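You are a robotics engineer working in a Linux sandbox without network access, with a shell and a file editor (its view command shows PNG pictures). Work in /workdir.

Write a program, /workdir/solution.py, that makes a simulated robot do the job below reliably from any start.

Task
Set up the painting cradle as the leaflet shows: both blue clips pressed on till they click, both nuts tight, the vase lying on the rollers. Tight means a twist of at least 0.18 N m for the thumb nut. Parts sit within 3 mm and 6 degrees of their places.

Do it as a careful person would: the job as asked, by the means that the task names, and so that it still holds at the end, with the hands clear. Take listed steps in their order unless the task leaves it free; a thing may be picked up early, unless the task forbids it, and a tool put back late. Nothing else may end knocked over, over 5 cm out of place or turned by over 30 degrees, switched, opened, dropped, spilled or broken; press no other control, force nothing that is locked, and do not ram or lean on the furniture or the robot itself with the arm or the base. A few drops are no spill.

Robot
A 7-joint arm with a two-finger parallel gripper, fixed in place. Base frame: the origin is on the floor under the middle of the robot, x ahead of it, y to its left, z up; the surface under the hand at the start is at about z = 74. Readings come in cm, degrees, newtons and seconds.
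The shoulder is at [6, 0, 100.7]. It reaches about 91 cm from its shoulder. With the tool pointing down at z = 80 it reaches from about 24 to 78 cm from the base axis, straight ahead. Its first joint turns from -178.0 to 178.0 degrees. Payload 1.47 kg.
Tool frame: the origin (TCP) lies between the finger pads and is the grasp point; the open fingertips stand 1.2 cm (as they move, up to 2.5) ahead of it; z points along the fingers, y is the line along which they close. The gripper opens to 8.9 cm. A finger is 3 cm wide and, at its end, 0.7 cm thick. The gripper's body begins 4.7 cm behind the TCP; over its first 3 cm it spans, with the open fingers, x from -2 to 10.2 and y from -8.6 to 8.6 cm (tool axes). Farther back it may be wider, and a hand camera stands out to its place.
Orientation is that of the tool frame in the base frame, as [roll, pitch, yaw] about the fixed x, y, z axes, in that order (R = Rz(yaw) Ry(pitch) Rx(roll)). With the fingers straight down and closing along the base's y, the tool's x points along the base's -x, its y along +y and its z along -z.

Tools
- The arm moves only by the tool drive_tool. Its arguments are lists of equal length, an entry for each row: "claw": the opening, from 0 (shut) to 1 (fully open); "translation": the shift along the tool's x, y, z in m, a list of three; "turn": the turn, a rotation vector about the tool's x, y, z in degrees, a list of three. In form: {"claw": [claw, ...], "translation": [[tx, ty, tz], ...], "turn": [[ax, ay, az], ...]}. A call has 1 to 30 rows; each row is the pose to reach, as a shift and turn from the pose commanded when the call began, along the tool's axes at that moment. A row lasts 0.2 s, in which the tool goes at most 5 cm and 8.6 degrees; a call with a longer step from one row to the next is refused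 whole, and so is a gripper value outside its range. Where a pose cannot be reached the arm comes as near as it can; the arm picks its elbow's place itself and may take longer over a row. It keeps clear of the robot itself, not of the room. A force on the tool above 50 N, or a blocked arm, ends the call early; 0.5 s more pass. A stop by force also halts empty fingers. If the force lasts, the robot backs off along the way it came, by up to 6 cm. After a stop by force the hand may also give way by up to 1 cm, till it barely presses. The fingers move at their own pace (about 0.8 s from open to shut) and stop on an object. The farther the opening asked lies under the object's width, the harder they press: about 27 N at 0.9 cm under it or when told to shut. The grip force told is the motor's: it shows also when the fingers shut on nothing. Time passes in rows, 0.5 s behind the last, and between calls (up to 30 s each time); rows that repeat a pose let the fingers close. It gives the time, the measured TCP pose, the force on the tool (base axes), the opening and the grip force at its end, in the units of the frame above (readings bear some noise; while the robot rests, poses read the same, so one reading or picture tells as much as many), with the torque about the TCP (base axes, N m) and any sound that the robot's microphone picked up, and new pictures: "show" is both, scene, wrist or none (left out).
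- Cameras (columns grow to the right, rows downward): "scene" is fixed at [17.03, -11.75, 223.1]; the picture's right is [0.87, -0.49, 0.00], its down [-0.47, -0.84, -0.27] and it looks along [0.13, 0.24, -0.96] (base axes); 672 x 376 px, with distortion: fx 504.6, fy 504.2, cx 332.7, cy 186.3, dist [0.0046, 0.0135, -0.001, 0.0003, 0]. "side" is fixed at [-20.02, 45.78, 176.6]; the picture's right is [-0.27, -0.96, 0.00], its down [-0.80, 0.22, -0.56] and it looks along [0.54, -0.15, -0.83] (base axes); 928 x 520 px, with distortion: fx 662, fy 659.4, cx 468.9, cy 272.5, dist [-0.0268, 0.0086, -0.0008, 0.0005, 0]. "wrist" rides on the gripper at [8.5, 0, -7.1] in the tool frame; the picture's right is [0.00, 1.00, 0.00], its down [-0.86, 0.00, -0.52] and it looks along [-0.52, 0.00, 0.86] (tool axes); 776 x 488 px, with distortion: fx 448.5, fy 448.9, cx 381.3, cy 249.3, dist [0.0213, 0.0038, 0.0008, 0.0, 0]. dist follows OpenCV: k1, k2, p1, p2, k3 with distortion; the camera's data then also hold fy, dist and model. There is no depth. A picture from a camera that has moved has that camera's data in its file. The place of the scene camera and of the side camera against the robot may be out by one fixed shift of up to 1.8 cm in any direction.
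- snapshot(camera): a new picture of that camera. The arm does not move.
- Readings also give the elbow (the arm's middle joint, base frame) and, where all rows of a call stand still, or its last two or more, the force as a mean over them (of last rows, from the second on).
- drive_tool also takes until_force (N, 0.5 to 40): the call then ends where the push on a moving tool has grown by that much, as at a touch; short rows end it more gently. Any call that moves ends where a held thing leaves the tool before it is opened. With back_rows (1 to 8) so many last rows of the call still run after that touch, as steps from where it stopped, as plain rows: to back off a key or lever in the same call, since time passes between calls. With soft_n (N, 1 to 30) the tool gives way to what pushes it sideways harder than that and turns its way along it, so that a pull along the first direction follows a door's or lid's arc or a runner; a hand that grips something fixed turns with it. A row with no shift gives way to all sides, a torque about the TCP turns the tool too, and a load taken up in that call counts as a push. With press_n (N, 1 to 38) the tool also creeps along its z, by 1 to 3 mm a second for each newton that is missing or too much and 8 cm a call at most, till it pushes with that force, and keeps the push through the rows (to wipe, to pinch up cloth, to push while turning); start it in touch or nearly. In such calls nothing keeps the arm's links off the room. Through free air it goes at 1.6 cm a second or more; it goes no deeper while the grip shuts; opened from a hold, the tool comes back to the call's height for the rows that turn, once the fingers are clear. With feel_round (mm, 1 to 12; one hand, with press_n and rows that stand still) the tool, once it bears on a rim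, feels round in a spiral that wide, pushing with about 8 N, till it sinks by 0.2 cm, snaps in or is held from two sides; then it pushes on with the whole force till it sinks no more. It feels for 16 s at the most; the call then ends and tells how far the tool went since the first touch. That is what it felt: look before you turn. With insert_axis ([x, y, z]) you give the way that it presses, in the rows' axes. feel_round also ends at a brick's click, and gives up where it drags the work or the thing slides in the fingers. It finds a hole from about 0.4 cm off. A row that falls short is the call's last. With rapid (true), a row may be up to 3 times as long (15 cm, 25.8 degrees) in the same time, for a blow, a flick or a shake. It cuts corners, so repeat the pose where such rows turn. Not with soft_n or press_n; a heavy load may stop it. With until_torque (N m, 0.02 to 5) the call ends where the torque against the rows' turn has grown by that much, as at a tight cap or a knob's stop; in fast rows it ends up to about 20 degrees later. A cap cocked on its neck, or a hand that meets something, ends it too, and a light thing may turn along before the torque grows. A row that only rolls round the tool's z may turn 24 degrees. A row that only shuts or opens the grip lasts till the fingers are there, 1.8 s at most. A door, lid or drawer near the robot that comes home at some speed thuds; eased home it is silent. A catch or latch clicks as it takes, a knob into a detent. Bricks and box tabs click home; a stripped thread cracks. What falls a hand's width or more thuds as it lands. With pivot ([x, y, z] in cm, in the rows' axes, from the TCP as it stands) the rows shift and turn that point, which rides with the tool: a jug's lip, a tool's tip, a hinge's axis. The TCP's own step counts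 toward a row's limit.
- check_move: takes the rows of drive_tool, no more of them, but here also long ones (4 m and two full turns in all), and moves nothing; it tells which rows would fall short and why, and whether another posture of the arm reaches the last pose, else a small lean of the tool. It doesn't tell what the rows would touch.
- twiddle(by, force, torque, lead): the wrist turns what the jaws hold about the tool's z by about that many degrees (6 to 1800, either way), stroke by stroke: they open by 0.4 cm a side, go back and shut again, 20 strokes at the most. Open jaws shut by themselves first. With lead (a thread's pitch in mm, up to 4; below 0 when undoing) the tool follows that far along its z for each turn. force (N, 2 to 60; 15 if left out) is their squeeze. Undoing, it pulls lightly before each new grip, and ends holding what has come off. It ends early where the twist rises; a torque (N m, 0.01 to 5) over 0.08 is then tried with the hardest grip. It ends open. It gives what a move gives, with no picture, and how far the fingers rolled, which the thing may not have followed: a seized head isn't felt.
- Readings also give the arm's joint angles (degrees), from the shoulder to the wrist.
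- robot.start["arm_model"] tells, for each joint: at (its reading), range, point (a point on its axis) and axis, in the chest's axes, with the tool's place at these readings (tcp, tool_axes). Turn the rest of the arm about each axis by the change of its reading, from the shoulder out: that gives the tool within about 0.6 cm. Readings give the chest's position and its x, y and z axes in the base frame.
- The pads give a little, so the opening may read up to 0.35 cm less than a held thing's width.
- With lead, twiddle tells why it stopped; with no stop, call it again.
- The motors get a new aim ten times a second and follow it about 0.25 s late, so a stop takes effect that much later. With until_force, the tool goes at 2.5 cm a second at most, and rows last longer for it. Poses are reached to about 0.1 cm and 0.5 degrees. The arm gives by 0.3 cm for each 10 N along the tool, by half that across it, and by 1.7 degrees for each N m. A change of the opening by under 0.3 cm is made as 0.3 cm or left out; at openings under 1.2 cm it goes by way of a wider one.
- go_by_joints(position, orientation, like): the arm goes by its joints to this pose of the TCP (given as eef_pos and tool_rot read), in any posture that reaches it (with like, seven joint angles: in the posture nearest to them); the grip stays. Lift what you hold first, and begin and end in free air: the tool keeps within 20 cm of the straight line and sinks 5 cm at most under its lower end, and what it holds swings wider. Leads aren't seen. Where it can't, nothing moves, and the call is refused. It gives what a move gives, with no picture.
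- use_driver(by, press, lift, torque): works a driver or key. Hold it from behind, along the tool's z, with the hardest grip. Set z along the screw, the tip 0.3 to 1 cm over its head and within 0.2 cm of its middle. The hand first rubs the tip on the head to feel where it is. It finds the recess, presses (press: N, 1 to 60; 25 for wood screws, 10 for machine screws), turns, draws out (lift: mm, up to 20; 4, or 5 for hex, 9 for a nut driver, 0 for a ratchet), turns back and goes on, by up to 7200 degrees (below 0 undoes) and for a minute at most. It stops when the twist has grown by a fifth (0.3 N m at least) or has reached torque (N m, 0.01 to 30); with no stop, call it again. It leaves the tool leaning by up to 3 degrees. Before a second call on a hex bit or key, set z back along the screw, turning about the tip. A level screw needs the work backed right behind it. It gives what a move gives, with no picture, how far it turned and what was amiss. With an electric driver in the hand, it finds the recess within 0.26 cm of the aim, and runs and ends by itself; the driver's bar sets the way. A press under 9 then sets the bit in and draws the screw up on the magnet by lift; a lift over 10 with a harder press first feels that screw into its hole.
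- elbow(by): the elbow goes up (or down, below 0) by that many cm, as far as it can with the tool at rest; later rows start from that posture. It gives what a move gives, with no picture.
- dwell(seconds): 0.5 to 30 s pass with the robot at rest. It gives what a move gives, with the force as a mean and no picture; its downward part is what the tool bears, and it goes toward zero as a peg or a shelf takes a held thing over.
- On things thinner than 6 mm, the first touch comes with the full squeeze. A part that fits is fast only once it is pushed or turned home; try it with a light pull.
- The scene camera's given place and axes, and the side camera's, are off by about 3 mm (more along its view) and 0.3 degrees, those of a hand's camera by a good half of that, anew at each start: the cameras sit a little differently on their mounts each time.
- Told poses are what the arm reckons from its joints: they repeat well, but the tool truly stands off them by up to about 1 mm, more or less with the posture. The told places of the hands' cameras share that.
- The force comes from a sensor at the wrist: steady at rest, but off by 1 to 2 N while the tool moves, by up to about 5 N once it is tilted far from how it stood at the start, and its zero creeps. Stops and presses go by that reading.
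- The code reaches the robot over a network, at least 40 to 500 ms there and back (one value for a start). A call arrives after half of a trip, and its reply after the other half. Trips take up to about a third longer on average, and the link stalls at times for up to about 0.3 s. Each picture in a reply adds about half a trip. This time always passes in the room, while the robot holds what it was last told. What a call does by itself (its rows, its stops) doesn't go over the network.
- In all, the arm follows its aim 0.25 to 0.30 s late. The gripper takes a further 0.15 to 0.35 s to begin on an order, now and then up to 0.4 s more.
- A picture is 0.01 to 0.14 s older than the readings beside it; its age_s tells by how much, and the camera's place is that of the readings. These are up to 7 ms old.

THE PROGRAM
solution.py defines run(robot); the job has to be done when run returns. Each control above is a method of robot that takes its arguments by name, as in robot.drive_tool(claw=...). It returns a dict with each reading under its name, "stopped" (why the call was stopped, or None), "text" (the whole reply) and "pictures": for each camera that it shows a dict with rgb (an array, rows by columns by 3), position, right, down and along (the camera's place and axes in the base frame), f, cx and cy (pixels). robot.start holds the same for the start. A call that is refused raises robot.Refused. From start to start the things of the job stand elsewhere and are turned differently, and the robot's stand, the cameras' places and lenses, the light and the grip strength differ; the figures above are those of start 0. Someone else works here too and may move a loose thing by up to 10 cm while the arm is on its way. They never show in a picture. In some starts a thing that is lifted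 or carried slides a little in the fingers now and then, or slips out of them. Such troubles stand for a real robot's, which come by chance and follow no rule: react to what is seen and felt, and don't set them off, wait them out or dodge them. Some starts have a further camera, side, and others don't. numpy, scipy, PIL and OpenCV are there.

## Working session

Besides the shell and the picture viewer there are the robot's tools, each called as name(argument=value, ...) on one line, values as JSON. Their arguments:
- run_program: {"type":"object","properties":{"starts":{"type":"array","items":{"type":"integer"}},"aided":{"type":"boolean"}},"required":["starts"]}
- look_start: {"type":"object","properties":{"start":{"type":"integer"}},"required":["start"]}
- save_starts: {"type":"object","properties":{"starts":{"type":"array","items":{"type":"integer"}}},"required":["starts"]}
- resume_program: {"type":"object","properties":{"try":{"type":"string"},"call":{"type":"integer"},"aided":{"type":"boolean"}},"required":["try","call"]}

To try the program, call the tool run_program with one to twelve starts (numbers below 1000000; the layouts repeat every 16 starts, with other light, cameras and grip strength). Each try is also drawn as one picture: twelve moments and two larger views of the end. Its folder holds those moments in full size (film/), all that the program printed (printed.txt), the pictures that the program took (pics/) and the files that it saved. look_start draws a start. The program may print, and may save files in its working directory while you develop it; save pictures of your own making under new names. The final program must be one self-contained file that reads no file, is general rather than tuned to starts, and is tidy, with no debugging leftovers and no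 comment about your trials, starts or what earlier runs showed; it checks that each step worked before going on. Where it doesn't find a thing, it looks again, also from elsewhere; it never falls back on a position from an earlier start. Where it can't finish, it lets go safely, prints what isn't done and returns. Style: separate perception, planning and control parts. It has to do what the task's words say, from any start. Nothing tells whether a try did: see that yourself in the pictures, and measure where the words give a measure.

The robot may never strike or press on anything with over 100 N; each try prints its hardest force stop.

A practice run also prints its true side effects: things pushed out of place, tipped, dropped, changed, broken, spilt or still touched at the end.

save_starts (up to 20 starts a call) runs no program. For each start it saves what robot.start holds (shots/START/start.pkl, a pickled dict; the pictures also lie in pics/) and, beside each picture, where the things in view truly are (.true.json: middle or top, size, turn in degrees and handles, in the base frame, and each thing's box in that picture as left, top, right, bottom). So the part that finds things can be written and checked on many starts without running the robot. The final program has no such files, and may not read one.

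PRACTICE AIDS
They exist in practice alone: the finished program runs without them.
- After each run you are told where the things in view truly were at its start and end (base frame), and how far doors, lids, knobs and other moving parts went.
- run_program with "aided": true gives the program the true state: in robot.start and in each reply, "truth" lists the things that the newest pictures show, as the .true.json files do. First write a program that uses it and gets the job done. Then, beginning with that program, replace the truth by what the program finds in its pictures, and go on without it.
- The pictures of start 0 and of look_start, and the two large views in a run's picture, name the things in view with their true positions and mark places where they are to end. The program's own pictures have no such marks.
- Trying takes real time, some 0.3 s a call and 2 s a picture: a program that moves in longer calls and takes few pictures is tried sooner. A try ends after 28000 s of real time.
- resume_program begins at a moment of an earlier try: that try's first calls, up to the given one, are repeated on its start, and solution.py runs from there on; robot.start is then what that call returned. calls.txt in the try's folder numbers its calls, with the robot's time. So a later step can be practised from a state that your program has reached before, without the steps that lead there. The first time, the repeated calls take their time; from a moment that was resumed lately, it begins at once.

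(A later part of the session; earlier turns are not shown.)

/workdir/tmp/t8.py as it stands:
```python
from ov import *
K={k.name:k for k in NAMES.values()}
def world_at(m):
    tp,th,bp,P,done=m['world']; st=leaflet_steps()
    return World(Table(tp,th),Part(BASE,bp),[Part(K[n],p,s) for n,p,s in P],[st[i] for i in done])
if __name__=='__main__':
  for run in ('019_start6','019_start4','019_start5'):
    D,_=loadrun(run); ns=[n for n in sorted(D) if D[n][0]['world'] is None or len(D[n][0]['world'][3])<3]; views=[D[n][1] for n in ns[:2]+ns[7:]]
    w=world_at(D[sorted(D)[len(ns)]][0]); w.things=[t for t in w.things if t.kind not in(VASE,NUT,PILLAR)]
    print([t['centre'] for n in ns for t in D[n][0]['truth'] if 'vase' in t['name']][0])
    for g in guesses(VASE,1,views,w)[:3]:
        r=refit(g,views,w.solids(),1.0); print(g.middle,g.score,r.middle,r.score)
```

```bash
cd /workdir; cat src/30_view.py src/40_scene.py; cat dev_log.py dev_mess.py build.sh tmp/ev.sh tmp/lg.sh tmp/t13.py tmp/tp.py
```

```text
# ======================================================================
# Perception: pictures and model fits
# ======================================================================

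# Per colour: its palest and its fullest tint, as log(R/G) and log(B/G) after white balance,
# the tolerance about them, and its range of brightness against the table's.
COLOURS = {
    "table": ((-0.13, 0.06), (-0.16, 0.10), 0.06, (0.35, 1.9)),
    "board": ((0.18, -0.24), (0.36, -0.56), 0.10, (0.15, 2.0)),
    "beech": ((0.14, -0.24), (0.27, -0.50), 0.09, (0.15, 2.0)),
    "walnut": ((0.18, -0.13), (0.45, -0.36), 0.09, (0.10, 0.9)),
    "red": ((0.55, -0.12), (1.30, -0.35), 0.22, (0.15, 2.0)),
    "blue": ((-0.30, 0.30), (-0.75, 0.65), 0.15, (0.15, 2.0)),
    "green": ((-0.35, -0.22), (-1.50, -0.90), 0.22, (0.00, 1.5)),
    "purple": ((0.10, 0.45), (0.50, 1.00), 0.22, (0.15, 1.5)),
    "black": ((-0.05, 0.03), (0.03, -0.04), 0.14, (0.00, 0.5)),
    "white": ((-0.03, 0.02), (0.06, -0.06), 0.06, (0.35, 3.0)),
    "steel": ((-0.02, 0.01), (0.05, -0.06), 0.07, (0.55, 3.0)),
    "paper": ((-0.02, 0.01), (0.05, -0.07), 0.07, (0.65, 3.0)),
}
TABLE_TINT = np.array([-0.143, 0.08])


def tints(rgb):
    logs = np.log(rgb + 3)
    return logs[..., [0, 2]] - logs[..., 1:2]


def disc(radius):
    return cv2.getStructuringElement(cv2.MORPH_ELLIPSE, (2 * radius + 1, 2 * radius + 1))


@dataclass
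class Light:
    """The camera's colour cast and how bright it shows the table."""
    cast: np.ndarray = field(default_factory=lambda: np.zeros(2))
    level: float = 110.0


class View:
    """A picture with its camera's pose and lens."""

    def __init__(self, picture, light, mount_error=np.zeros(6), blind=Solids()):
        self.rgb = cv2.GaussianBlur(picture["rgb"].astype(np.float32), (0, 0), 0.8)
        self.size = np.array(self.rgb.shape[1::-1])
        self.focus = np.array([picture["f"], picture.get("fy", picture["f"])], float)
        self.centre = np.array([picture["cx"], picture["cy"]], float)
        self.lens = np.array(picture.get("dist", np.zeros(5)), float)
        self.told = np.eye(4)
        axes = np.array([picture["right"], picture["down"], picture["along"]], float).T
        self.told[:3, :3] = Rotation.from_matrix(axes).as_matrix()
        self.told[:3, 3] = picture["position"]
        self.pose = self.told @ nudge(mount_error)
        self.light, self.blind, self.maps = light, blind, {}

    def likeness(self, colour):
        """How well each pixel fits a colour, or one of several, from 0 to 1."""
        if colour == "any":
            return np.full(self.rgb.shape[:2], 0.8, np.float32)
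        if " " in colour:
            return np.max([self.likeness(name) for name in colour.split()], axis=0)
        if colour not in self.maps:
            pale, full, tolerance, (dark, bright) = COLOURS[colour]
            smooth = cv2.GaussianBlur(self.rgb, (0, 0), 0.7)
            tint = (tints(smooth) - self.light.cast) * np.clip((250 - smooth.max(axis=2, keepdims=True)) / 15, 0, 1)
            tint, line = tint - pale, np.subtract(full, pale)
            off = norm(tint - np.clip(tint @ line / (line @ line), 0, 1)[..., None] * line, axis=2)
            level = smooth.mean(axis=2) / self.light.level
            lit = np.clip(0.5 + np.minimum(level - dark, bright - level) / 0.15, 0, 1)
            likeness = (np.clip(1.5 - off / tolerance, 0, 1) * lit).astype(np.float32)
            if colour == "purple":      # painted in strips, with flowers on them
                likeness = cv2.morphologyEx(likeness, cv2.MORPH_CLOSE, disc(8))
            self.maps[colour] = likeness
        return self.maps[colour]

    @property
    def eye(self):
        return self.pose[:3, 3]

    def pixels(self, points):
        """Pixels of points that are given in the camera's frame."""
        x, y = np.moveaxis(points[..., :2] / np.maximum(points[..., 2:], 0.5), -1, 0)
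        k1, k2, p1, p2, k3 = self.lens
        r2 = np.minimum(x * x + y * y, 2.0)
        gain = 1 + r2 * (k1 + r2 * (k2 + r2 * k3))
        bent = [x * gain + 2 * p1 * x * y + p2 * (r2 + 2 * x * x), y * gain + p1 * (r2 + 2 * y * y) + 2 * p2 * x * y]
        return np.stack(bent, axis=-1) * self.focus + self.centre

    def project(self, points):
        return self.pixels(apply(inv(self.pose), points))

    def rays(self, pixels):
        matrix = np.array([[self.focus[0], 0, self.centre[0]], [0, self.focus[1], self.centre[1]], [0, 0, 1]])
        flat = cv2.undistortPoints(np.asarray(pixels, float).reshape(-1, 1, 2), matrix, self.lens)[:, 0]
        return np.c_[flat, np.ones(len(flat))] @ self.pose[:3, :3].T

    def on_level(self, pixels, z):
        """Where the rays through these pixels meet a height."""
        rays = self.rays(pixels)
        return self.eye + rays * ((z - self.eye[2]) / np.minimum(rays[:, 2], -1e-3))[:, None]

    def frames(self, pixels, margin=4):
        return np.all((pixels >= margin) & (pixels < self.size - margin), axis=-1)

    def sees(self, points, blockers=Solids(), margin=4):
        return self.frames(self.project(points), margin) & ~(self.blind + blockers).hide(self.eye, points)

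    def open_area(self, blockers):
        """A picture that is 0 where the fingers or the blockers show, else 1."""
        if blockers not in self.maps:
            grid = np.stack(np.meshgrid(*(np.arange(3, size, 6) for size in self.size)), axis=-1)
            hidden = (self.blind + blockers).hide(self.eye, self.eye + 200 * self.rays(grid))
            area = cv2.erode((~hidden).reshape(grid.shape[:2]).astype(np.float32), np.ones((3, 3)))
            self.maps[blockers] = cv2.resize(area, tuple(self.size.tolist()))
        return self.maps[blockers]


def sample(image, pixels):
    """Interpolated values of an image at a two-dimensional array of pixels."""
    return cv2.remap(image, pixels.astype(np.float32), None, cv2.INTER_LINEAR, borderMode=cv2.BORDER_REPLICATE)


def visible_edges(kind, pose, view, blockers, spacing):
    """Points on the edges that the view shows, in the part's frame.

    Returns the points, their directions with the part on the left, and which of them
    should have another colour on the right.
    """
    edges, eye = kind.edges if abs(pose[2, 2]) > 0.9 else kind.tipped_edges, apply(inv(pose), view.eye)
    along = unit(edges.end - edges.start)
    left, right = dot(edges.left, eye - edges.start) > 0, dot(edges.right, eye - edges.start) > 0
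    rim = (left != right) & (dot(np.cross(edges.left, edges.right), along) > 0)
    shown = np.flatnonzero(rim | (left & right & (edges.style != OUTLINE)))
    ends = [np.clip(view.project(apply(pose, p[shown])), -400, 1200) for p in (edges.start, edges.end)]
    marks = np.r_[0, np.cumsum(norm(ends[1] - ends[0], axis=1))]
    spots = np.arange(spacing / 2, marks[-1], spacing)
    which = np.searchsorted(marks, spots) - 1
    share = ((spots - marks[which]) / np.diff(marks)[which])[:, None]
    which = shown[which]
    points = edges.start[which] * (1 - share) + edges.end[which] * share
    keep = view.sees(apply(pose, points), blockers)
    if len(kind.bodies) > 1:
        keep &= ~kind.solids.grown(-0.07).hide(eye, points)
    directions = along[which] * np.where(left[which], 1, -1)[:, None]
    return points[keep], directions[keep], (rim | (edges.style == BORDER))[which][keep]


def outward_normals(view, to_camera, points, directions):
    """Pixels of edge points, and the unit vectors across the edges, away from the part."""
    pixels = view.pixels(apply(to_camera, points))
    tangent = unit(view.pixels(apply(to_camera, points + 0.01 * directions)) - pixels)
    return pixels, tangent[..., ::-1] * [-1, 1]


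@dataclass
class Matches:
    """Model points and the picture's edges that they belong to."""
    view: View
    points: np.ndarray
    pixels: np.ndarray
    normals: np.ndarray
    weights: np.ndarray

    def misses(self, to_camera):
        return dot(self.view.pixels(apply(to_camera, self.points)) - self.pixels, self.normals)


def match_edges(kind, pose, view, blockers, reach, spacing=4.0):
    """Looks across each visible model edge, up to reach pixels, for the part's edge."""
    points, directions, outer = visible_edges(kind, pose, view, blockers, spacing)
    if not len(points):
        return Matches(view, points, np.zeros((0, 2)), np.zeros((0, 2)), np.zeros(0))
    pixels, normals = outward_normals(view, inv(view.pose) @ pose, points, directions)
    offsets = np.arange(-reach - 3, reach + 3.01, 0.5)
    line = pixels[:, None] + offsets[:, None] * normals[:, None]
    aside = 1.5 * normals[:, None, ::-1] * [-1, 1]
    colours = sum(sample(view.rgb, line + k * aside) for k in (-1, 0, 1)) / 3
    likeness = sample(view.likeness(kind.colour), line)
    slope = norm(colours[:, 4:] - colours[:, :-4], axis=2)
    before, here, after = slope[:, 3:-5], slope[:, 4:-4], slope[:, 5:-3]
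    inside, outside, offsets = likeness[:, :-12], likeness[:, 12:], offsets[6:-6]
    strength = here / (here + 5 + 0.05 * colours[:, 6:-6].mean(axis=2))
    merit = strength * (here >= np.maximum(before, after))
    merit *= np.where(outer[:, None], inside * (1 - 0.6 * outside), 0.6 * np.maximum(inside, outside))
    merit *= view.frames(line[:, 6:-6], 2)
    best = np.arange(len(points)), np.argmax(merit * np.exp(-0.5 * (offsets / reach) ** 2), axis=1)
    bend = np.minimum(before[best] - 2 * here[best] + after[best], -1e-6)
    found = offsets[best[1]] + np.clip(0.25 * (before[best] - after[best]) / bend, -0.25, 0.25)
    return Matches(view, points, pixels + found[:, None] * normals, normals, merit[best])


def robust_solve(misses, weights, start, spread, tolerance):
    """Least squares that discounts outliers and keeps each unknown near zero by its spread."""
    x, spread = np.array(start, float), np.asarray(spread, float)
    now = misses(x)
    slopes = np.stack([(misses(x + 1e-3 * e) - now) / 1e-3 for e in np.eye(len(x))], axis=1) * spread
    step = np.zeros(len(x))
    for scale in (3, 2, 1.4, 1, 1):
        trust = weights / (1 + ((now + slopes @ step) / (scale * tolerance)) ** 2) ** 2 / tolerance ** 2
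        normal = slopes.T @ (slopes * trust[:, None]) + np.eye(len(x))
        step = -np.linalg.solve(normal, slopes.T @ (trust * now) + x / spread)
    return x + step * spread


# How far a fit may shift and turn a part, along and about the room's axes.
ON_LEVEL = (3.0, 3.0, 1e-4, 1e-4, 1e-4, 20.0)
UNTURNED = (3.0, 3.0, 1e-4, 1e-4, 1e-4, 1e-4)
ANY_HEIGHT = (3.0, 3.0, 3.0, 1e-4, 1e-4, 20.0)
FREE = (2.0, 2.0, 2.0, 10.0, 10.0, 10.0)


def fit_pose(part, views, blockers, spread, reaches):
    """Fits a part's edges to pictures, looking for them within ever fewer pixels."""
    axes, x = frame(*part.middle), np.zeros(6)
    local = inv(axes) @ part.pose
    for reach in reaches:
        found = [match_edges(part.kind, axes @ nudge(x) @ local, view, blockers, reach) for view in views]
        weights = np.concatenate([m.weights for m in found])
        if len(weights) < 6:
            return Part(part.kind, part.pose, 0.0)

        def misses(change):
            return np.concatenate([m.misses(inv(m.view.pose) @ axes @ nudge(change) @ local) for m in found])

        x = robust_solve(misses, weights, x, spread, max(0.8, reach / 3))
    score = np.mean(np.minimum(weights / 0.25, 1) * (np.abs(misses(x)) < 1.5))
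    return Part(part.kind, axes @ nudge(x) @ local, score, len(weights))


# ======================================================================
# Perception: finding things
# ======================================================================

TABLE_HEIGHT = 74.0
CELL = 0.3
LEAST_SCORE, GOOD_SCORE = 0.35, 0.55


def measure_light(picture):
    """White balance and exposure from a picture that shows a good share of the blue table."""
    rgb = cv2.GaussianBlur(picture["rgb"].astype(np.float32), (0, 0), 3)[::4, ::4].reshape(-1, 3)
    rgb = rgb[rgb.mean(axis=1) > 40]
    tint = tints(rgb)
    blueness = tint[:, 1] - tint[:, 0]
    table = np.abs(blueness - np.percentile(blueness, 88)) < 0.06
    return Light(np.median(tint[table], axis=0) - TABLE_TINT, float(np.median(rgb[table].mean(axis=1))))


def find_table(views, z):
    """The rectangle round what the views show of the table's top."""
    points = []
    for view in views:
        mask = cv2.morphologyEx((view.likeness("table") > 0.7).astype(np.uint8), cv2.MORPH_OPEN, np.ones((9, 9)))
        points.append(view.on_level(4 * np.argwhere(mask[::4, ::4])[:, ::-1], z)[:, :2])
    cells = np.vstack(points) - SHOULDER[:2] + 150
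    cells = cells[((cells >= 0) & (cells < 300)).all(axis=1)].astype(int)
    plan = np.zeros((300, 300), np.uint8)
    plan[cells[:, 1], cells[:, 0]] = 1
    count, labels = cv2.connectedComponents(cv2.dilate(plan, np.ones((5, 5))))
    if count < 2:
        raise Trouble("the table is not in view")
    cells = np.argwhere(plan * (labels == np.bincount(labels[plan > 0]).argmax()))[:, ::-1]
    middle, size, angle = cv2.minAreaRect(cells.astype(np.float32))
    middle = np.array(middle) + 0.5 - 150
    yaw = angle + 90 * (size[1] > size[0])
    if np.sin(np.radians(heading(middle) - yaw)) < 0:
        yaw += 180
    return Table(frame(*(middle + SHOULDER[:2]), z, yaw), np.sort(size)[::-1] / 2)


def colour_map(colour, height, views, table, blockers, bulge=0.0):
    """A plan of the table: how well the views agree on a colour at this height above each cell.

    With a bulge, the colour is looked for that far in front of the cell.
    """
    xs, ys = (np.arange(-half - 3, half + 3, CELL) for half in table.half)
    cells = apply(table.pose, np.stack([*np.meshgrid(xs, ys), np.full((len(ys), len(xs)), height)], axis=-1))
    total, weight = np.zeros((2, len(ys), len(xs)), np.float32)
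    for view in views:
        pixels = view.project(cells + bulge * unit((view.eye - cells) * [1, 1, 0]))
        trust = sample(view.open_area(blockers), pixels) * view.frames(pixels) / norm(cells - view.eye, axis=2) ** 3
        total += trust * sample(view.likeness(colour), pixels)
        weight += trust
    return cells, total / (weight + 1e-12)


def stencil(outline, yaw):
    """A filter that answers with 1 to a patch of this outline on bare ground."""
    size = 2 * int(norm(outline[:, :2], axis=1).max() / CELL) + 13
    corners = apply(frame(yaw=yaw), outline)[:, :2] / CELL + size // 2
    inside = np.zeros((size, size), np.uint8)
    cv2.fillConvexPoly(inside, cv2.convexHull(np.round(corners * 16).astype(np.int32)), 1, shift=4)
    inside = cv2.erode(inside, cv2.getStructuringElement(cv2.MORPH_CROSS, (3, 3)))
    ring = cv2.dilate(inside, np.ones((9, 9))) - cv2.dilate(inside, np.ones((3, 3)))
    return (inside / inside.sum() - ring / ring.sum()).astype(np.float32)


def candidates(kind, stance, views, world):
    """Likely poses of a part that rests in this stance, by its colour and outline, the best first."""
    table, outline = world.table, apply(stance, kind.patch)
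    screen = world.of(LEAFLET)[0].solids if world.of(LEAFLET) else NOTHING
< truncated lines 302-361 >
...LLER))
    free = (part for part in candidates(kind, stance, views, world) if not overlaps(part, others))
    found = list(itertools.islice(free, count + 3))
    if kind is BASE:
        return [Part(BASE, part.pose @ frame(x, yaw=yaw), part.score)
                for part in found[:2] for x in (0, -2, 2) for yaw in (0, 180)]
    return [Part(kind, shifted(part.pose, z=SLOT_FLOOR * overlaps(part, world.of(ROLLER_TRAY))), part.score)
            for part in found]


def find(kind, count, views, world):
    """Up to count parts of a kind that the views show and the world does not hold yet."""
    blockers, fits = world.screens(), []
    for guess in guesses(kind, count, views, world):
        part = refit(guess, views, blockers, 2.0 if kind in (LEAFLET, VASE) else 1.0)
        fits.append((part.score * guess.score ** 0.3, part))
    found = []
    for _, part in sorted(fits, key=lambda fit: -fit[0]):
        if part.score > LEAST_SCORE and not overlaps(part, found + world.of(kind)):
            found.append(part)
    return found[:count]


def take_stock(world, views, kinds=None):
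    """Adds the missing things, or those of some kinds, that the views show as they are laid out."""
    for kind, count in Counter(world.missing()).items():
        if kinds is None or kind in kinds:
            world.things += find(kind, count, views, world)


def review(world, views):
    """Follows the things that the views show shifted a little, and notes those that are gone."""
    for thing in [thing for thing in world.things if thing.kind is not LEAFLET]:
        blockers = world.screens(without=[thing])
        points = apply(thing.pose, thing.kind.edges.start)
        if sum(view.sees(points, blockers).mean() > 0.7 for view in views) > 1:
            seen = refit(thing, views, blockers, 0.7)
            if seen.score > 0.7 * thing.score:
                world.things[world.things.index(thing)] = seen
            else:
                world.lose(thing)


def calibrate(base, views, blockers):
    """The camera's error on its mount and the base's pose, from views taken all round the base."""
    x = np.zeros(12)
    spread = [0.2] * 3 + [0.25] * 3 + [1, 1, 0.5, 1e-4, 1e-4, 2]
    for reach in (8, 5, 3, 2, 2):
        for view in views:
            view.pose = view.told @ nudge(x[:6])
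        found = [match_edges(BASE, base.pose @ nudge(x[6:]), view, blockers, reach) for view in views]

        def misses(y):
            return np.concatenate([m.misses(inv(m.view.told @ nudge(y[:6])) @ base.pose @ nudge(y[6:])) for m in found])

        weights = np.concatenate([m.weights for m in found]) * 0.1
        x = robust_solve(misses, weights, x, spread, max(0.8, reach / 3))
    return x[:6], Part(BASE, base.pose @ nudge(x[6:]))




# ---- development only ----
import pickle, time as _time, traceback
np.set_printoptions(precision=2,suppress=True,linewidth=200)
_log=open('log.txt','w',buffering=1); _print=print
def print(*a,**k):
    _print('!!',*a,file=_log); NOTES.append(R.n)
    if a[0].startswith(('Not done','Stopped')): _print(a[0][:100])
NOTES=[]
def log(*a): _print(*a,file=_log)
TRUE={'vase':'half painted vase'}
class Logged:
    def __init__(s, robot):
        s._r=robot; s.start=robot.start; s.Refused=robot.Refused; s.n=0; s.meta=[]; s.last=robot.start; s.truth=robot.start.get('truth') or []; s.label=''; s.seen=[]
    def __getattr__(s,name):
        f=getattr(s._r,name)
        def call(**kw):
            s.n+=1
            try: r=f(**kw)
            except Exception as e:
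                log(f'  #{s.n} {name} REFUSED {e}'); raise
            if 'eef_pos' in r:
                s.last=r
                keys=('time_s','eef_pos','tool_rot','contact_force','ft_torque','gripper_width','gripper_force','joint angles','elbow','chest')
                extra=' | '.join(l for l in r['text'].split('\n') if l and not l.startswith(keys+('joints allow','mean force')))
                o={k:(np.round(v,2).tolist() if not isinstance(v,str) else v) for k,v in kw.items() if k not in('claw','translation','turn','like','position','orientation')}
                log(f"  #{s.n} {name[:5]} {len(kw.get('claw',[]))} {o or ''} t{r['time_s']:.0f} p{r['eef_pos']} r{r['tool_rot']} F{r['contact_force']} w{r['gripper_width']} g{r['gripper_force']} J{[round(j) for j in r['joint angles']]} {extra}".replace(', ',','))
            elif name!='snapshot': log(f'  #{s.n} {name}',{k:v for k,v in r.items() if k not in('pictures','truth')})
            if r.get('pictures'):
                s.truth=r.get('truth') or []
                held=J.arm.load if J else None; mine=None
                if held and s.truth:
                    est=Part(held.kind,J.arm.pose@held.pose); ts=[t for t in s.truth if t['name']==TRUE.get(held.kind.name,held.kind.name)]
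                    if ts:
                        mine=min(ts,key=lambda t:norm(est.middle-t['centre'])); e=(mine['centre']-est.middle)@J.arm.pose[:3,:3]
                        log(f"    @{s.n} INHAND {held.kind.name} off{e} tilt{mine['tilt']} {'SLID' if norm(e)>.25 else ''}")
                for t in s.truth:
                    if t is not mine and not any(n==t['name'] and norm(np.subtract(c,t['centre']))<.6 for n,c in s.seen):
                        if QUIET[0] is False or sum(n==t['name'] for n,c in s.seen)>=(2 if t['name'].split()[-1] in('cheek','roller','clip','pillar','nut') else 1):
                            b=apply(inv(J.world.base.pose),t['centre']) if J and J.world and J.world.base else np.full(3,99.)
                            if abs(b[0])>15 or abs(b[1])>8.5: log(f"    @{s.n} NEWPLACE {t['name']} {t['centre']} yaw{t['yaw']} tilt{t['tilt']}")
                        s.seen.append((t['name'],t['centre']))
                s.meta.append(dict(n=s.n,label=s.label,pos=s.last['eef_pos'],rot=s.last['tool_rot'],width=s.last['gripper_width'],truth=r.get('truth'),held=held and (held.kind.name,held.pose),
                    world=J and J.world and J.world.base and (J.world.table.pose,J.world.table.half,J.world.base.pose,[(p.kind.name,p.pose,p.score) for p in J.world.things],[J.steps.index(x) for x in J.world.done])))
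                pickle.dump(s.meta,open('meta.pkl','wb'))
            return r
        return call
R=None; J=None
def versus(part):
    ts=[t for t in R.truth if t['name']==TRUE.get(part.kind.name,part.kind.name)]
    if not ts: return ''
    t=min(ts,key=lambda t:norm(part.middle-t['centre'])); yaw=wrap(2*(heading(part.pose[:3,0])-t['yaw']+90*(part.kind in(CHEEK,CLIP))))/2
    return f"err{part.middle-t['centre']} {yaw*(part.kind.axis!=2):.1f} tilt{t['tilt']}"
_refit=refit; QUIET=[True]
def refit(part,views,blockers,*a,**k):
    r=_refit(part,views,blockers,*a,**k)
    if not QUIET[0]:
        d=np.r_[r.middle-part.middle,Rotation.from_matrix(r.pose[:3,:3]@part.pose[:3,:3].T).as_rotvec(degrees=True)]
        log(f'    @{R.n} {traceback.extract_stack()[-2].name} {part.kind.name} s{r.score:.2f} n{r.shown} d{d} {versus(r)}')
    return r
_find=find
def find(kind,*a,**k):
    q=QUIET[0]; QUIET[0]=True; r=_find(kind,*a,**k); QUIET[0]=q
    log(f'    @{R.n} find {kind.name}',[(p.middle.round(1).tolist(),round(float(p.score),2)) for p in r]); return r
def _wrap(cls,name):
    f=getattr(cls,name)
    def g(s,*a,**k):
        if name not in('empty_hand','insert'): log(f'> {name} @{R.n}',*[x.kind.name if hasattr(x,'kind') else x.name if isinstance(x,Kind) else f'{x.part.kind.name} cost{x.cost:.1f} lean{lean(x.source@x.grasp):.0f}/{lean(x.goal@x.grasp):.0f} open{x.opening:.1f}/{x.release:.1f}' if isinstance(x,Transfer) else x.round(1) if isinstance(x,np.ndarray) and x.ndim==1 else '' for x in a])
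        if name=='take': QUIET[0]=False; pickle.dump((s.camera.light.cast,s.camera.light.level,s.camera.error,s.camera.mount),open('cam.pkl','wb'))
        try: r=f(s,*a,**k)
        except Trouble as e: log(f'! {name} @{R.n} {type(e).__name__}: {e}'); raise
        if name=='insert': log(f'    @{R.n} {name} SHORT {(s.arm.pose-a[-1])[:3,3]} {r}')
        if name in('press','tighten'): log(f'    @{R.n} {name} RESULT {r}')
        return r
    setattr(cls,name,g)
for _n in ('take','shove','put','set_down','tow','empty_hand','insert','tighten','press'): _wrap(Job,_n)
for _n in ('survey','search','look_for','inspect','find_base'): _wrap(Scout,_n)
_init=Job.__init__
def _i(s,r):
    global J; _init(s,r); J=s
Job.__init__=_i
def _quiet(f,show):
    def g(*a,**k):
        q=QUIET[0]; QUIET[0]=True; t=_time.process_time(); r=f(*a,**k); QUIET[0]=q; log(f'    @{R.n} {f.__name__} {_time.process_time()-t:.0f}s',show(r,*a)); return r
    return g
def _tilt(p): return np.degrees(np.arccos(np.clip(p.pose[2,2],-1,1)))
find_fallen=_quiet(find_fallen,lambda r,*a: r and f'FOUND {r.kind.name} {r.middle} mytilt{_tilt(r):.0f} s{r.score:.2f} {"confirmed" if r.confirmed else ""} {versus(r)}')
review=_quiet(review,lambda r,w,v:[p.kind.name for p in w.lost])
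_plan_step=plan_step
def plan_step(*a):
    t=_time.process_time(); r=_plan_step(*a); t=_time.process_time()-t
    if t>8: log(f'    @{R.n} plan_step took {t:.0f}s')
    return r
_run=run
def run(robot):
    global R; R=Logged(robot); t=_time.process_time()
    try: _run(R)
    except Exception: log(traceback.format_exc()); _print(traceback.format_exc().splitlines()[-1][-100:])
    _print('notes',NOTES); log('cpu',_time.process_time()-t)

UPSIDE=frame(pitch=180); UPSIDE_X=frame(roll=180)
MESS={0:[(CUP,[ON_END,UPSIDE]),(NUT,[ON_END]),(PAN,[ON_END,UPSIDE]),(PILLAR,[ON_END])],
      1:[(CUP,[ON_END]),(NUT,[ON_END,UPSIDE]),(CLIP,[ON_SIDE,UPSIDE_X]),(VASE,[ON_END])],
      2:[(CHEEK,[ON_END,ON_SIDE]),(CLIP,[ON_SIDE]),(CUP,[ON_END]),(PILLAR,[ON_END]),(ROLLER,[AS_LAID_OUT])]}
_assemble=Job.assemble
def _mess(s):
    w=s.world; moved=[]
    for kind,stances in MESS[MESSKEY(w)]:
        try:
            part=min(w.of(kind),key=lambda p:abs(norm((p.middle-SHOULDER)[:2])-48))
            for stance in stances:
                tr=next((t for places in free_places(w,part,stance,5) if (t:=cheapest(part,places,w))),None)
                if not tr: log('!! MESS no plan',kind.name); break
                s.carry_out(tr); part=w.things[-1]
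            moved.append(part)
        except Trouble as e: log('!! MESS',e); s.empty_hand()
    for part in moved:
        w.things.remove(part); w.lost.append(Part(part.kind,shifted(part.pose,3,-2,5)))
    log('!! MESSED')
    _assemble(s)
def MESSKEY(w): return min(range(3),key=lambda i:0 if False else norm(w.of(PAN)[0].middle[:2]-[(60,10.8),(66.2,18.4),(45.4,-27.3)][i])) if False else int(w.of(CUP)[0].middle[0]/5+.5)%3
Job.assemble=_mess
#!/bin/bash
# usage: build.sh [dev files...]
cd /workdir; cat src/*.py > tmp/sol.py; cat tmp/sol.py "$@" > solution.py
#!/bin/bash
# ev.sh RUNPREFIX [max lines]: notable events
for d in /workdir/runs/$1*; do echo "== $(basename $d)"; awk 'match($0,/[#@][0-9]+/){n=substr($0,RSTART+1,RLENGTH-1)} /^!!/{sub(/^!!/,"@" n " !")} {print}' $d/log.txt | grep -E '@[0-9]+ !|SLID|heard: [^s]|REFUSED|Error|SHORT.*False|RESULT False|press RES|find_fallen|took' | grep -v "cradle is set up" | sed -e 's/.* p\[.*heard/heard/' -e 's/^ *//' -e 's/; the commanded pose.*//' -e 's/find_fallen //' -e 's/  */ /g' -e 's/\(rubber\|slotted\|rest\|keeper\|thumb\|brush\|drip\) \([a-z]\)/\2/g' -e 's/! \([a-z ]*\): the \1/! \1/' | cut -c1-${3:-110} | uniq | head -${2:-12} | paste -sd'|' ; done
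#!/bin/bash
# lg.sh RUN [from-call] [lines] [width]: compact log
d=$(ls -d /workdir/runs/$1* | tail -1)
awk -v f="${2:-0}" 'match($0,/[#@][0-9]+/){n=substr($0,RSTART+1,RLENGTH-1)+0} n>=f' $d/log.txt | sed -e 's/the force on the tool changed by as much as was asked.*got/FORCE/' -e 's/ J\[[^]]*\]//' -e "s/'until_force'/uf/" -e 's/ drive / d/' | cut -c1-${4:-200} | head -${3:-60}
from dd import *
import os
C=pickle.load(open('cases.pkl','rb')); cv2.setNumThreads(1)
def one(i):
    c=C[i]; V,w=get(c); k=K[c['kind']]; t0=time.time(); n=k.name.split()[-1]
    if not os.path.exists(f'found/{i}.pkl'): return f'{i} nofile'
    _,pose,sc=pickle.load(open(f'found/{i}.pkl','rb')); p=Part(k,pose,sc)
    w.things=[t for t in w.things if t.kind is not k]+[p]; st=[s for s in leaflet_steps() if s.kind is k and not any(np.allclose(s.place,d.place) for d in w.done)][0]; out=[]
    for _ in range(5):
        tr=plan_step(st,w)
        if tr is None: out.append('NONE'); break
        if isinstance(tr,Shove):
            out.append(f'SHOVE{tr.shift[:2].round()}l{lean(tr.start):.0f}'); w.things.remove(tr.part); w.things.append(Part(k,shifted(tr.part.pose,*tr.shift))); continue
        out.append(f"{'' if tr.part.kind is k else tr.part.kind.name}{lean(tr.source@tr.grasp):.0f}/{lean(tr.goal@tr.grasp):.0f}c{tr.cost:.1f}")
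        if tr.step: break
        w.things.remove(tr.part); w.things.append(Part(tr.part.kind,tr.goal))
    return f"{i} {n} t{c['t']['tilt']} {' '.join(out)} {time.time()-t0:.0f}s"
if __name__=='__main__':
    import os
    from multiprocessing import Pool
    print(' | '.join(Pool(2).imap(one,[int(a) for a in sys.argv[1:]] or range(len(C)))))
from tw import *
W=pickle.load(open('/workdir/tmp/worlds.pkl','rb')); K={k.name:k for k in NAMES.values()}
def world(s):
    tp,th,P=W[s]; P=[Part(K[n],p) for n,p in P]; b=[p for p in P if p.kind is BASE][0]; P.remove(b); return World(Table(tp,th),b,P)
def one(s,w=None,all_=False):
    w=w or world(s); out=[]; t0=time.time(); worst=0; worst2=0; H=[]
    for st in leaflet_steps():
        for _ in range(4):
            t1=time.time()
            try: tr=plan_step(st,w)
            except Trouble as e: out.append(f'{st.kind.name} NONE'); w.things.remove(w.of(st.kind)[0]); w.done.append(st); break
            worst=max(worst,time.time()-t1)
            p=tr.part; r=norm(p.middle[:2]-SHOULDER[:2]); n=p.kind.name.split()[-1]
            a,b=tr.source@tr.grasp,tr.goal@tr.grasp; rs=''
            w.things.remove(p)
            if tr.towed:
                d=tr.goal[:3,3]-tr.source[:3,3]; rs=f'TOW{d.round(1)}'
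                w=w.changed(tr.towed,[Part(t.kind,shifted(t.pose,*d)) for t in tr.towed])
            else:
                pa=Passage(shifted(a,z=2.5),shifted(b,z=st.travel+HOVER if tr.step else 2.5),tr.width,w,Part(p.kind,inv(tr.grasp)),0.); t2=time.time(); rt=low_route(pa); t2=time.time()-t2
                if rt is None: rs='NOLOW'
                else:
                    hs=apply(np.array(rt),pa.skin)[...,2].min(axis=1)-w.table.z; H.append(f'{n[:3]}{len(rt)}^{np.median(hs):.0f}/{hs.max():.0f}'); worst2=max(worst2,t2)
                if not tr.step: rs+='STAGE'
            if all_ or rs: out.append(f'{n} r{r:.0f} t{lean(a):.0f}/{lean(b):.0f} x{tr.grasp[0,3]:.0f} c{tr.cost:.1f} {rs}')
            if tr.step: w.done.append(st); break
            w.things.append(Part(p.kind,tr.goal))
    return f'{s} {time.time()-t0:.0f}s/{worst:.0f} '+f'/{worst2:.1f} '+'; '.join(out)+(' '+' '.join(H) if s<0 else '')
if __name__=='__main__':
    from multiprocessing import Pool
    for s in Pool(2).imap(one,[int(a) for a in sys.argv[1:]] or sorted(W)): print(s)
```

```bash
cd /workdir; ls runs | tail -12; tmp/ev.sh 021 14 130; cat tmp/dd.py; cat tmp/t12.py
```

```text
019_start3
019_start4
019_start5
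019_start6
020_start0
020_start12
020_start4
020_start7
021_start0
021_start1
021_start2
021_start3
== 021_start0

== 021_start1
@48 ! pan does not show where it was|@58 21s FOUND pan [72.21 11.96 74.92] mytilt0 s0.89 err[0.01 0.06 0.02] -0.3 tilt0|@123 INHAND cheek off[ 0. -0.04 0.38] tilt5 SLID|@295 ! hand rest: the part has left the fingers|@308 21s FOUND hand rest [22.57 24.93 74.7 ] mytilt0 s0.81 err[0.07 0.03 0.1 ] 0.3 tilt180|@374 ! nut: the part has left the fingers|@386 4s FOUND nut [52.84 14.23 75.28] mytilt0 s0.91 err[0.04 0.03 0.38] 0.0 tilt180|@400 insert SHORT [0.27 0.27 1.2 ] False|@406 insert SHORT [0.32 0.27 1.19] False|@408 ! nut does not go into its place|@422 INHAND nut off[ 0.47 -0.02 0.02] tilt180 SLID|@438 tighten RESULT False|@440 ! nut is not fast|@451 5s FOUND nut [44.81 20.79 84.33] mytilt0 s0.79 err[ 0.01 -0.01 0.43] 0.0 tilt180
== 021_start2
@53 INHAND pan off[ 0.24 -0.01 0.1 ] tilt0 SLID|@311 INHAND pillar off[ 0.49 -0.04 1.92] tilt14 SLID|@314 insert SHORT [-0.21 -1.27 1.6 ] False|@316 INHAND pillar off[1.03 0.04 1.55] tilt25 SLID|@319 insert SHORT [-0.17 -1.26 1.27] False|@320 ! pillar does not go into its place|@328 ! pillar does not show where it was|@339 5s None|@344 ! pillar does not show where it was|@355 5s None|@359 ! pillar does not show where it was|@362 ! a view is left out: no place to look from|@370 4s None|@371 ! a view is left out: no place to look from
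== 021_start3
@118 INHAND cheek off[-0.04 0.05 0.31] tilt4 SLID|@221 ! clip does not show where it was|@232 8s FOUND clip [ 7.92 51.42 74.92] mytilt0 s0.95 err[ 0.02 -0.08 0.02] -0.0 tilt0|@277 INHAND pillar off[-0.13 0.78 2.08] tilt18 SLID|@280 insert SHORT [ 0.71 -1.13 5.32] False|@282 ! pillar: the part has left the fingers|@294 4s FOUND pillar [46.05 45.35 77.11] mytilt74 s0.57 err[-2.95 22.25 2.01] 0.0 tilt90|@320 ! pillar: the hand does not get at the pillar|@320 ! Stopped: the pillar could not be fitted|@321 ! Not done: pillar, hand rest, nut, nut, cup, vase
"""drop cases"""
from t8 import *
TN={v.name:k for k,v in NAMES.items()}
def cases(pattern='0[2-9]*'):
    out=[]
    for d in sorted(glob.glob('/workdir/runs/019*'))+sorted(glob.glob('/workdir/runs/'+pattern)):
        run=os.path.basename(d)
        if not os.path.exists(d+'/meta.pkl'): continue
        meta=pickle.load(open(d+'/meta.pkl','rb'))
        for lab,g in itertools.groupby(meta,lambda m:m['label']):
            if lab.startswith('drop'):
                g=list(g); a=lab[5:].replace('|',' ').split(); kind=' '.join(a[:-3]); spot=np.array(a[-3:],float)
                ts=[t for m in g for t in m['truth'] or [] if t['name']==TN[kind]]; w=world_at(g[0])
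                ts=[t for t in ts if not any(p.kind.name==kind and norm(p.middle-t['centre'])<.8 for p in w.parts())]
                t=min(ts,key=lambda t:norm(t['centre']-spot)) if ts else None
                out.append(dict(run=run,ns=[m['n'] for m in g],kind=kind,spot=spot,t=t))
    return out
def get(c):
    D=load(c['run']); cc,l,e,mount=pickle.load(open(f"/workdir/runs/{c['run']}/cam.pkl",'rb')); L=Light(cc,l)
    ms=[(m,p) for m,p in D if m['n'] in c['ns']]
    return [mkview(m,p,L,e) for m,p in ms],world_at(ms[0][0])
def around(v,centre,size,parts=(),text='',r=8):
    c=v.project(np.array(centre,float)); h=r*v.focus[0]/norm(v.eye-centre); sc=size/2/h
    M=np.array([[sc,0,size/2-sc*c[0]],[0,sc,size/2-sc*c[1]]])
    im=cv2.warpAffine(np.clip(255*(v.rgb[...,::-1]/(1.7*v.light.level))**.8,0,255).astype(np.uint8),M,(size,size))
    for p in parts:
        for u in v.project(apply(p.pose,visible_edges(p.kind,p.pose,v,NOTHING,4.0)[0])): cv2.circle(im,tuple(((M@[*u,1])*16).astype(int).tolist()),10,(0,255,0),-1,cv2.LINE_AA,4)
    cv2.putText(im,text,(3,12),0,.42,(0,255,255),1); return im
if __name__=='__main__':
    C=cases(); pickle.dump(C,open('cases.pkl','wb')); ims=[]
    for i,c in enumerate(C):
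        V,w=get(c); t=c['t']
        ims.append(around(V[0],t['centre'] if t else c['spot'],190,text=f"{i} {c['kind'].split()[-1]} "+(f"t{t['tilt']} d{norm((t['centre']-c['spot'])[:2]):.0f}" if t else 'none')))
    sheet(ims,cols=8)
from dd import *
C=pickle.load(open('cases.pkl','rb')); cv2.setNumThreads(1)
def one(i):
    c=C[i]; V,w=get(c); k=K[c['kind']]; t0=time.time(); n=k.name.split()[-1]
    p=find_fallen(k,V,w,c['spot'])
    if p is None: return f'{i} {n} NOTFOUND'
    pickle.dump((k.name,p.pose,p.score),open(f'found/{i}.pkl','wb'))
    tilt=np.degrees(np.arccos(np.clip(p.pose[2,2],-1,1))); e=norm(p.middle-c['t']['centre'])
    return f"{i} {n} e{e:.2f} t{tilt:.0f}/{c['t']['tilt']}"
if __name__=='__main__':
    from multiprocessing import Pool
    print(' | '.join(Pool(2).imap(one,[int(a) for a in sys.argv[1:]] or range(len(C)))))
```

```bash
cd /workdir; tmp/lg.sh 021_start1 404 70 230 | grep -v snap; cat runs/021_start1/printed.txt | tail -30; ls runs/021_start1
```

```text
  #404 d2  t1099 p[46.0,18.81,88.23] r[179.7,-0.1,-44.8] F[0.4,0.0,-0.2] w2.52 g21.2 
  #405 d11 {uf: 8} t1101 p[46.07,18.84,86.99] r[-179.8,0.0,-44.8] F[0.2,0.0,0.4] w2.52 g21.3 stopped in row 8: FORCE
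  #406 d3 {'press_n': 9,'feel_round': 3,'insert_axis': [0.0,0.0,1.0]} t1119 p[46.34,19.09,86.97] r[-179.9,0.0,-45.9] F[-1.9,1.3,7.6] w2.52 g21.3 the tool went since the first touch: [0.23,0.24,0.0]
    @406 insert SHORT [0.32 0.27 1.19] False
  #407 d3  t1120 p[45.98,18.68,87.86] r[-179.9,-0.1,-44.4] F[0.2,0.1,-0.2] w2.52 g21.2 
  #408 d1  t1121 p[45.94,18.83,88.3] r[180.0,-0.1,-44.8] F[0.0,-0.3,0.1] w2.52 g21.2 
! put @408 Trouble: the thumb nut does not go into its place
!! thumb nut: the thumb nut does not go into its place
> set_down @408 thumb nut cost1.3 lean0/0 open5.1/3.9
  #409 d14  t1124 p[54.89,10.0,79.25] r[179.8,0.1,11.5] F[0.3,0.1,-0.2] w2.52 g21.1 
  #410 d16 {uf: 5} t1128 p[54.89,10.03,76.89] r[179.8,0.1,11.5] F[0.2,0.0,0.5] w2.52 g20.7 stopped in row 15: FORCE
  #411 d1  t1129 p[54.89,10.03,76.89] r[179.8,0.1,11.5] F[0.3,0.3,0.1] w3.96 g0.1 
  #412 d6  t1131 p[54.91,10.07,83.89] r[179.8,0.0,11.5] F[0.2,0.1,-0.2] w3.96 g0.1 
> take @412 thumb nut cost1.4 lean0/0 open5.1/3.9
  #413 d10  t1134 p[54.69,9.92,83.74] r[-179.8,-0.1,12.0] F[0.3,0.2,-0.1] w5.16 g0.1 
    @414 NEWPLACE thumb nut [54.8, 10.0, 74.9] yaw116.0 tilt180
    @414 sight thumb nut s0.88 n54 d[-0.08  0.02  0.    0.   -0.   -0.  ] err[-0.17 -0.07  0.06] 0.0 tilt180
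  #415 d2  t1136 p[54.63,9.9,82.76] r[-179.8,-0.1,11.4] F[0.5,0.2,0.0] w5.16 g0.1 
  #416 d21 {uf: 8} t1141 p[54.69,9.92,76.7] r[-179.8,-0.1,11.4] F[0.6,0.3,0.0] w5.16 g0.1 
    @417 sight thumb nut s0.64 n82 d[-0.23 -0.03 -0.   -0.   -0.   -0.  ] err[-0.4  -0.1   0.06] 0.0 tilt180
  #418 d1  t1142 p[54.7,9.93,76.74] r[-179.8,-0.1,11.5] F[0.7,0.3,0.3] w2.52 g20.2 
    @419 take thumb nut s0.71 n46 d[-0.37 -0.11  0.   -0.    0.   -0.  ] err[-0.38 -0.06  0.06] 0.0 tilt180
  #420 d6 {uf: 15} t1145 p[54.61,9.86,79.29] r[-179.8,-0.1,11.5] F[0.6,0.2,-0.4] w2.52 g19.7 
> put @420 thumb nut cost1.4 lean0/0 open5.1/3.9
  #421 d14  t1148 p[46.15,18.68,88.32] r[179.9,-0.2,-44.7] F[0.6,0.2,-0.4] w2.52 g20.0 
    @422 INHAND thumb nut off[ 0.47 -0.02  0.02] tilt180 SLID
    @422 aim_at_place cradle base s0.90 n258 d[-0.02  0.03  0.   -0.   -0.    0.  ] err[0.05 0.01 0.11] -0.0 tilt0
  #423 d2  t1150 p[46.15,18.67,88.3] r[179.9,-0.2,-45.1] F[0.6,0.2,-0.3] w2.52 g25.0 
  #424 d11 {uf: 8} t1152 p[46.17,18.72,86.84] r[179.9,-0.2,-45.1] F[0.7,0.2,0.5] w2.52 g24.6 stopped in row 7: FORCE
  #425 d3 {'press_n': 9,'feel_round': 3,'insert_axis': [-0.0,-0.0,1.0]} t1162 p[46.45,17.65,85.75] r[179.8,-0.3,-44.7] F[0.3,-0.4,0.4] w2.52 g24.2 the tool went since the first touch: [0.23,-1.1,-1.09] | stopped in row 3: it sank 
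    @425 insert SHORT [ 0.31 -1.06 -0.02] True
> tighten @425
  #426 twidd 0 {'by': 1080,'lead': 1.0,'torque': 0.3} t1225 p[44.53,20.16,87.02] r[179.5,0.4,-124.6] F[0.1,0.3,-0.5] w3.88 g0.1 fingers rolled: 980.0 | strokes: 5
  #427 twidd 0 {'by': 1080,'lead': 1.0,'torque': 0.3} t1287 p[44.49,20.08,87.01] r[179.7,1.0,-125.0] F[0.4,-0.1,-0.5] w3.88 g0.1 fingers rolled: 900.0 | strokes: 6
  #428 twidd 0 {'by': 1080,'lead': 1.0,'torque': 0.3} t1353 p[44.49,20.17,87.0] r[-179.5,1.6,-126.0] F[0.4,0.4,-0.4] w3.84 g0.1 fingers rolled: 900.0 | strokes: 6
  #429 twidd 0 {'by': 1080,'lead': 1.0,'torque': 0.3} t1422 p[44.31,20.23,87.23] r[179.8,-2.0,53.4] F[0.6,0.6,-0.6] w0.0 g19.7 fingers rolled: 720.0 | strokes: 5 | stopped: the grip shut on nothing
  #430 twidd 0 {'by': 1080,'lead': 1.0,'torque': 0.3} t1424 p[44.31,20.23,87.23] r[179.8,-2.0,53.4] F[0.9,0.5,-0.5] w0.0 g19.7 fingers rolled: 0.0 | strokes: 0 | stopped: the jaws are shut,and hold nothing
  #431 twidd 0 {'by': 1080,'lead': 1.0,'torque': 0.3} t1426 p[44.31,20.23,87.23] r[179.8,-2.0,53.4] F[0.9,0.4,-0.5] w0.0 g20.0 fingers rolled: 0.0 | strokes: 0 | stopped: the jaws are shut,and hold nothing
  #432 twidd 0 {'by': 1080,'lead': 1.0,'torque': 0.3} t1428 p[44.31,20.23,87.23] r[179.8,-2.0,53.4] F[0.7,0.6,-0.5] w0.0 g20.4 fingers rolled: 0.0 | strokes: 0 | stopped: the jaws are shut,and hold nothing
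  #433 twidd 0 {'by': 1080,'lead': 1.0,'torque': 0.3} t1430 p[44.31,20.23,87.23] r[179.8,-2.0,53.4] F[0.8,0.5,-0.5] w0.0 g20.5 fingers rolled: 0.0 | strokes: 0 | stopped: the jaws are shut,and hold nothing
  #434 twidd 0 {'by': 1080,'lead': 1.0,'torque': 0.3} t1432 p[44.31,20.23,87.23] r[179.8,-2.0,53.4] F[0.8,0.3,-0.7] w0.0 g20.1 fingers rolled: 0.0 | strokes: 0 | stopped: the jaws are shut,and hold nothing
  #435 twidd 0 {'by': 1080,'lead': 1.0,'torque': 0.3} t1434 p[44.31,20.23,87.23] r[179.8,-2.0,53.4] F[0.8,0.6,-0.6] w0.0 g20.2 fingers rolled: 0.0 | strokes: 0 | stopped: the jaws are shut,and hold nothing
  #436 twidd 0 {'by': 1080,'lead': 1.0,'torque': 0.3} t1437 p[44.31,20.23,87.23] r[179.8,-2.0,53.4] F[1.0,0.5,-0.6] w0.0 g20.7 fingers rolled: 0.0 | strokes: 0 | stopped: the jaws are shut,and hold nothing
  #437 twidd 0 {'by': 1080,'lead': 1.0,'torque': 0.3} t1439 p[44.31,20.23,87.23] r[179.8,-2.0,53.4] F[0.8,0.4,-0.6] w0.0 g20.8 fingers rolled: 0.0 | strokes: 0 | stopped: the jaws are shut,and hold nothing
  #438 twidd 0 {'by': 1080,'lead': 1.0,'torque': 0.3} t1441 p[44.31,20.23,87.23] r[179.8,-2.0,53.4] F[0.9,0.5,-0.5] w0.0 g20.2 fingers rolled: 0.0 | strokes: 0 | stopped: the jaws are shut,and hold nothing
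    @438 tighten RESULT False
  #439 d1  t1442 p[44.3,20.23,87.22] r[179.8,-2.0,53.4] F[0.7,0.6,-0.8] w4.0 g0.0 
  #440 d6  t1444 p[44.07,20.02,94.21] r[179.8,-2.0,53.4] F[1.0,0.6,-0.8] w4.0 g0.0 
! put @440 Trouble: the thumb nut is not fast
!! thumb nut: the thumb nut is not fast
> search @440 thumb nut thumb nut
> look_for @440 thumb nut [45.8 18.9 84. ] thumb nut
  #441 d15  t1449 p[45.3,15.72,93.06] r[-177.1,0.5,-21.0] F[1.1,0.6,-0.9] w8.84 g0.1 
  #442 d15  t1452 p[45.87,11.83,91.98] r[-180.0,3.9,-89.7] F[1.0,0.6,-0.5] w8.84 g0.1 
  #444 d19  t1457 p[52.71,16.9,91.96] r[180.0,3.8,-16.5] F[1.0,0.3,-0.5] w8.84 g0.0 
  #446 d17  t1462 p[42.58,17.4,93.09] r[179.8,-31.2,25.6] F[1.0,1.0,-1.0] w8.84 g0.0 
  #448 d17  t1466 p[48.59,25.52,91.92] r[-179.8,3.9,67.3] F[0.6,0.6,-0.4] w8.84 g0.1 
  #450 d19  t1470 p[40.39,23.51,91.93] r[-179.9,3.8,140.4] F[0.9,0.7,-0.6] w8.84 g0.2 
    @451 review 0s ['thumb nut']
    @451 find_fallen 5s FOUND thumb nut [44.81 20.79 84.33] mytilt0 s0.79  err[ 0.01 -0.01  0.43] 0.0 tilt180
> take @451 thumb nut cost1.4 lean0/0 open5.1/3.9
  #452 d18  t1481 p[42.78,22.13,92.57] r[178.1,-0.1,49.7] F[0.8,0.5,-0.5] w5.16 g0.1 
  #453 d17  t1485 p[44.8,20.83,93.13] r[179.7,-0.2,-29.4] F[0.9,0.5,-0.6] w5.16 g0.0 
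    @454 sight thumb nut s0.89 n54 d[-0.03  0.01  0.   -0.    0.    0.  ] err[-0.02 -0.01  0.43] 0.0 tilt180
  #455 d2  t1486 p[44.76,20.8,92.14] r[179.7,-0.2,-29.4] F[1.0,0.4,-0.5] w5.16 g0.0 
  #456 d21 {uf: 8} t1491 p[44.77,20.83,86.14] r[-179.8,0.3,-29.4] F[0.9,0.1,-0.7] w5.16 g0.1 
    @457 sight thumb nut s0.47 n83 d[-0.02 -0.02 -0.   -0.    0.    0.  ] err[-0.03 -0.03  0.43] 0.0 tilt180
  #458 d1  t1492 p[44.77,20.83,86.14] r[-179.8,0.2,-29.4] F[0.9,0.2,-0.7] w5.16 g0.0 
  #459 d6  t1494 p[44.78,20.8,93.14] r[179.9,0.2,-29.5] F[0.6,0.2,-0.7] w5.16 g0.2 
! take @459 Trouble: the thumb nut does not show where it was
notes [48, 295, 374, 408, 440, 459, 491, 550, 659]
calls.txt
cam.pkl
film
film.png
log.txt
meta.pkl
pics
printed.txt
solution.py
```

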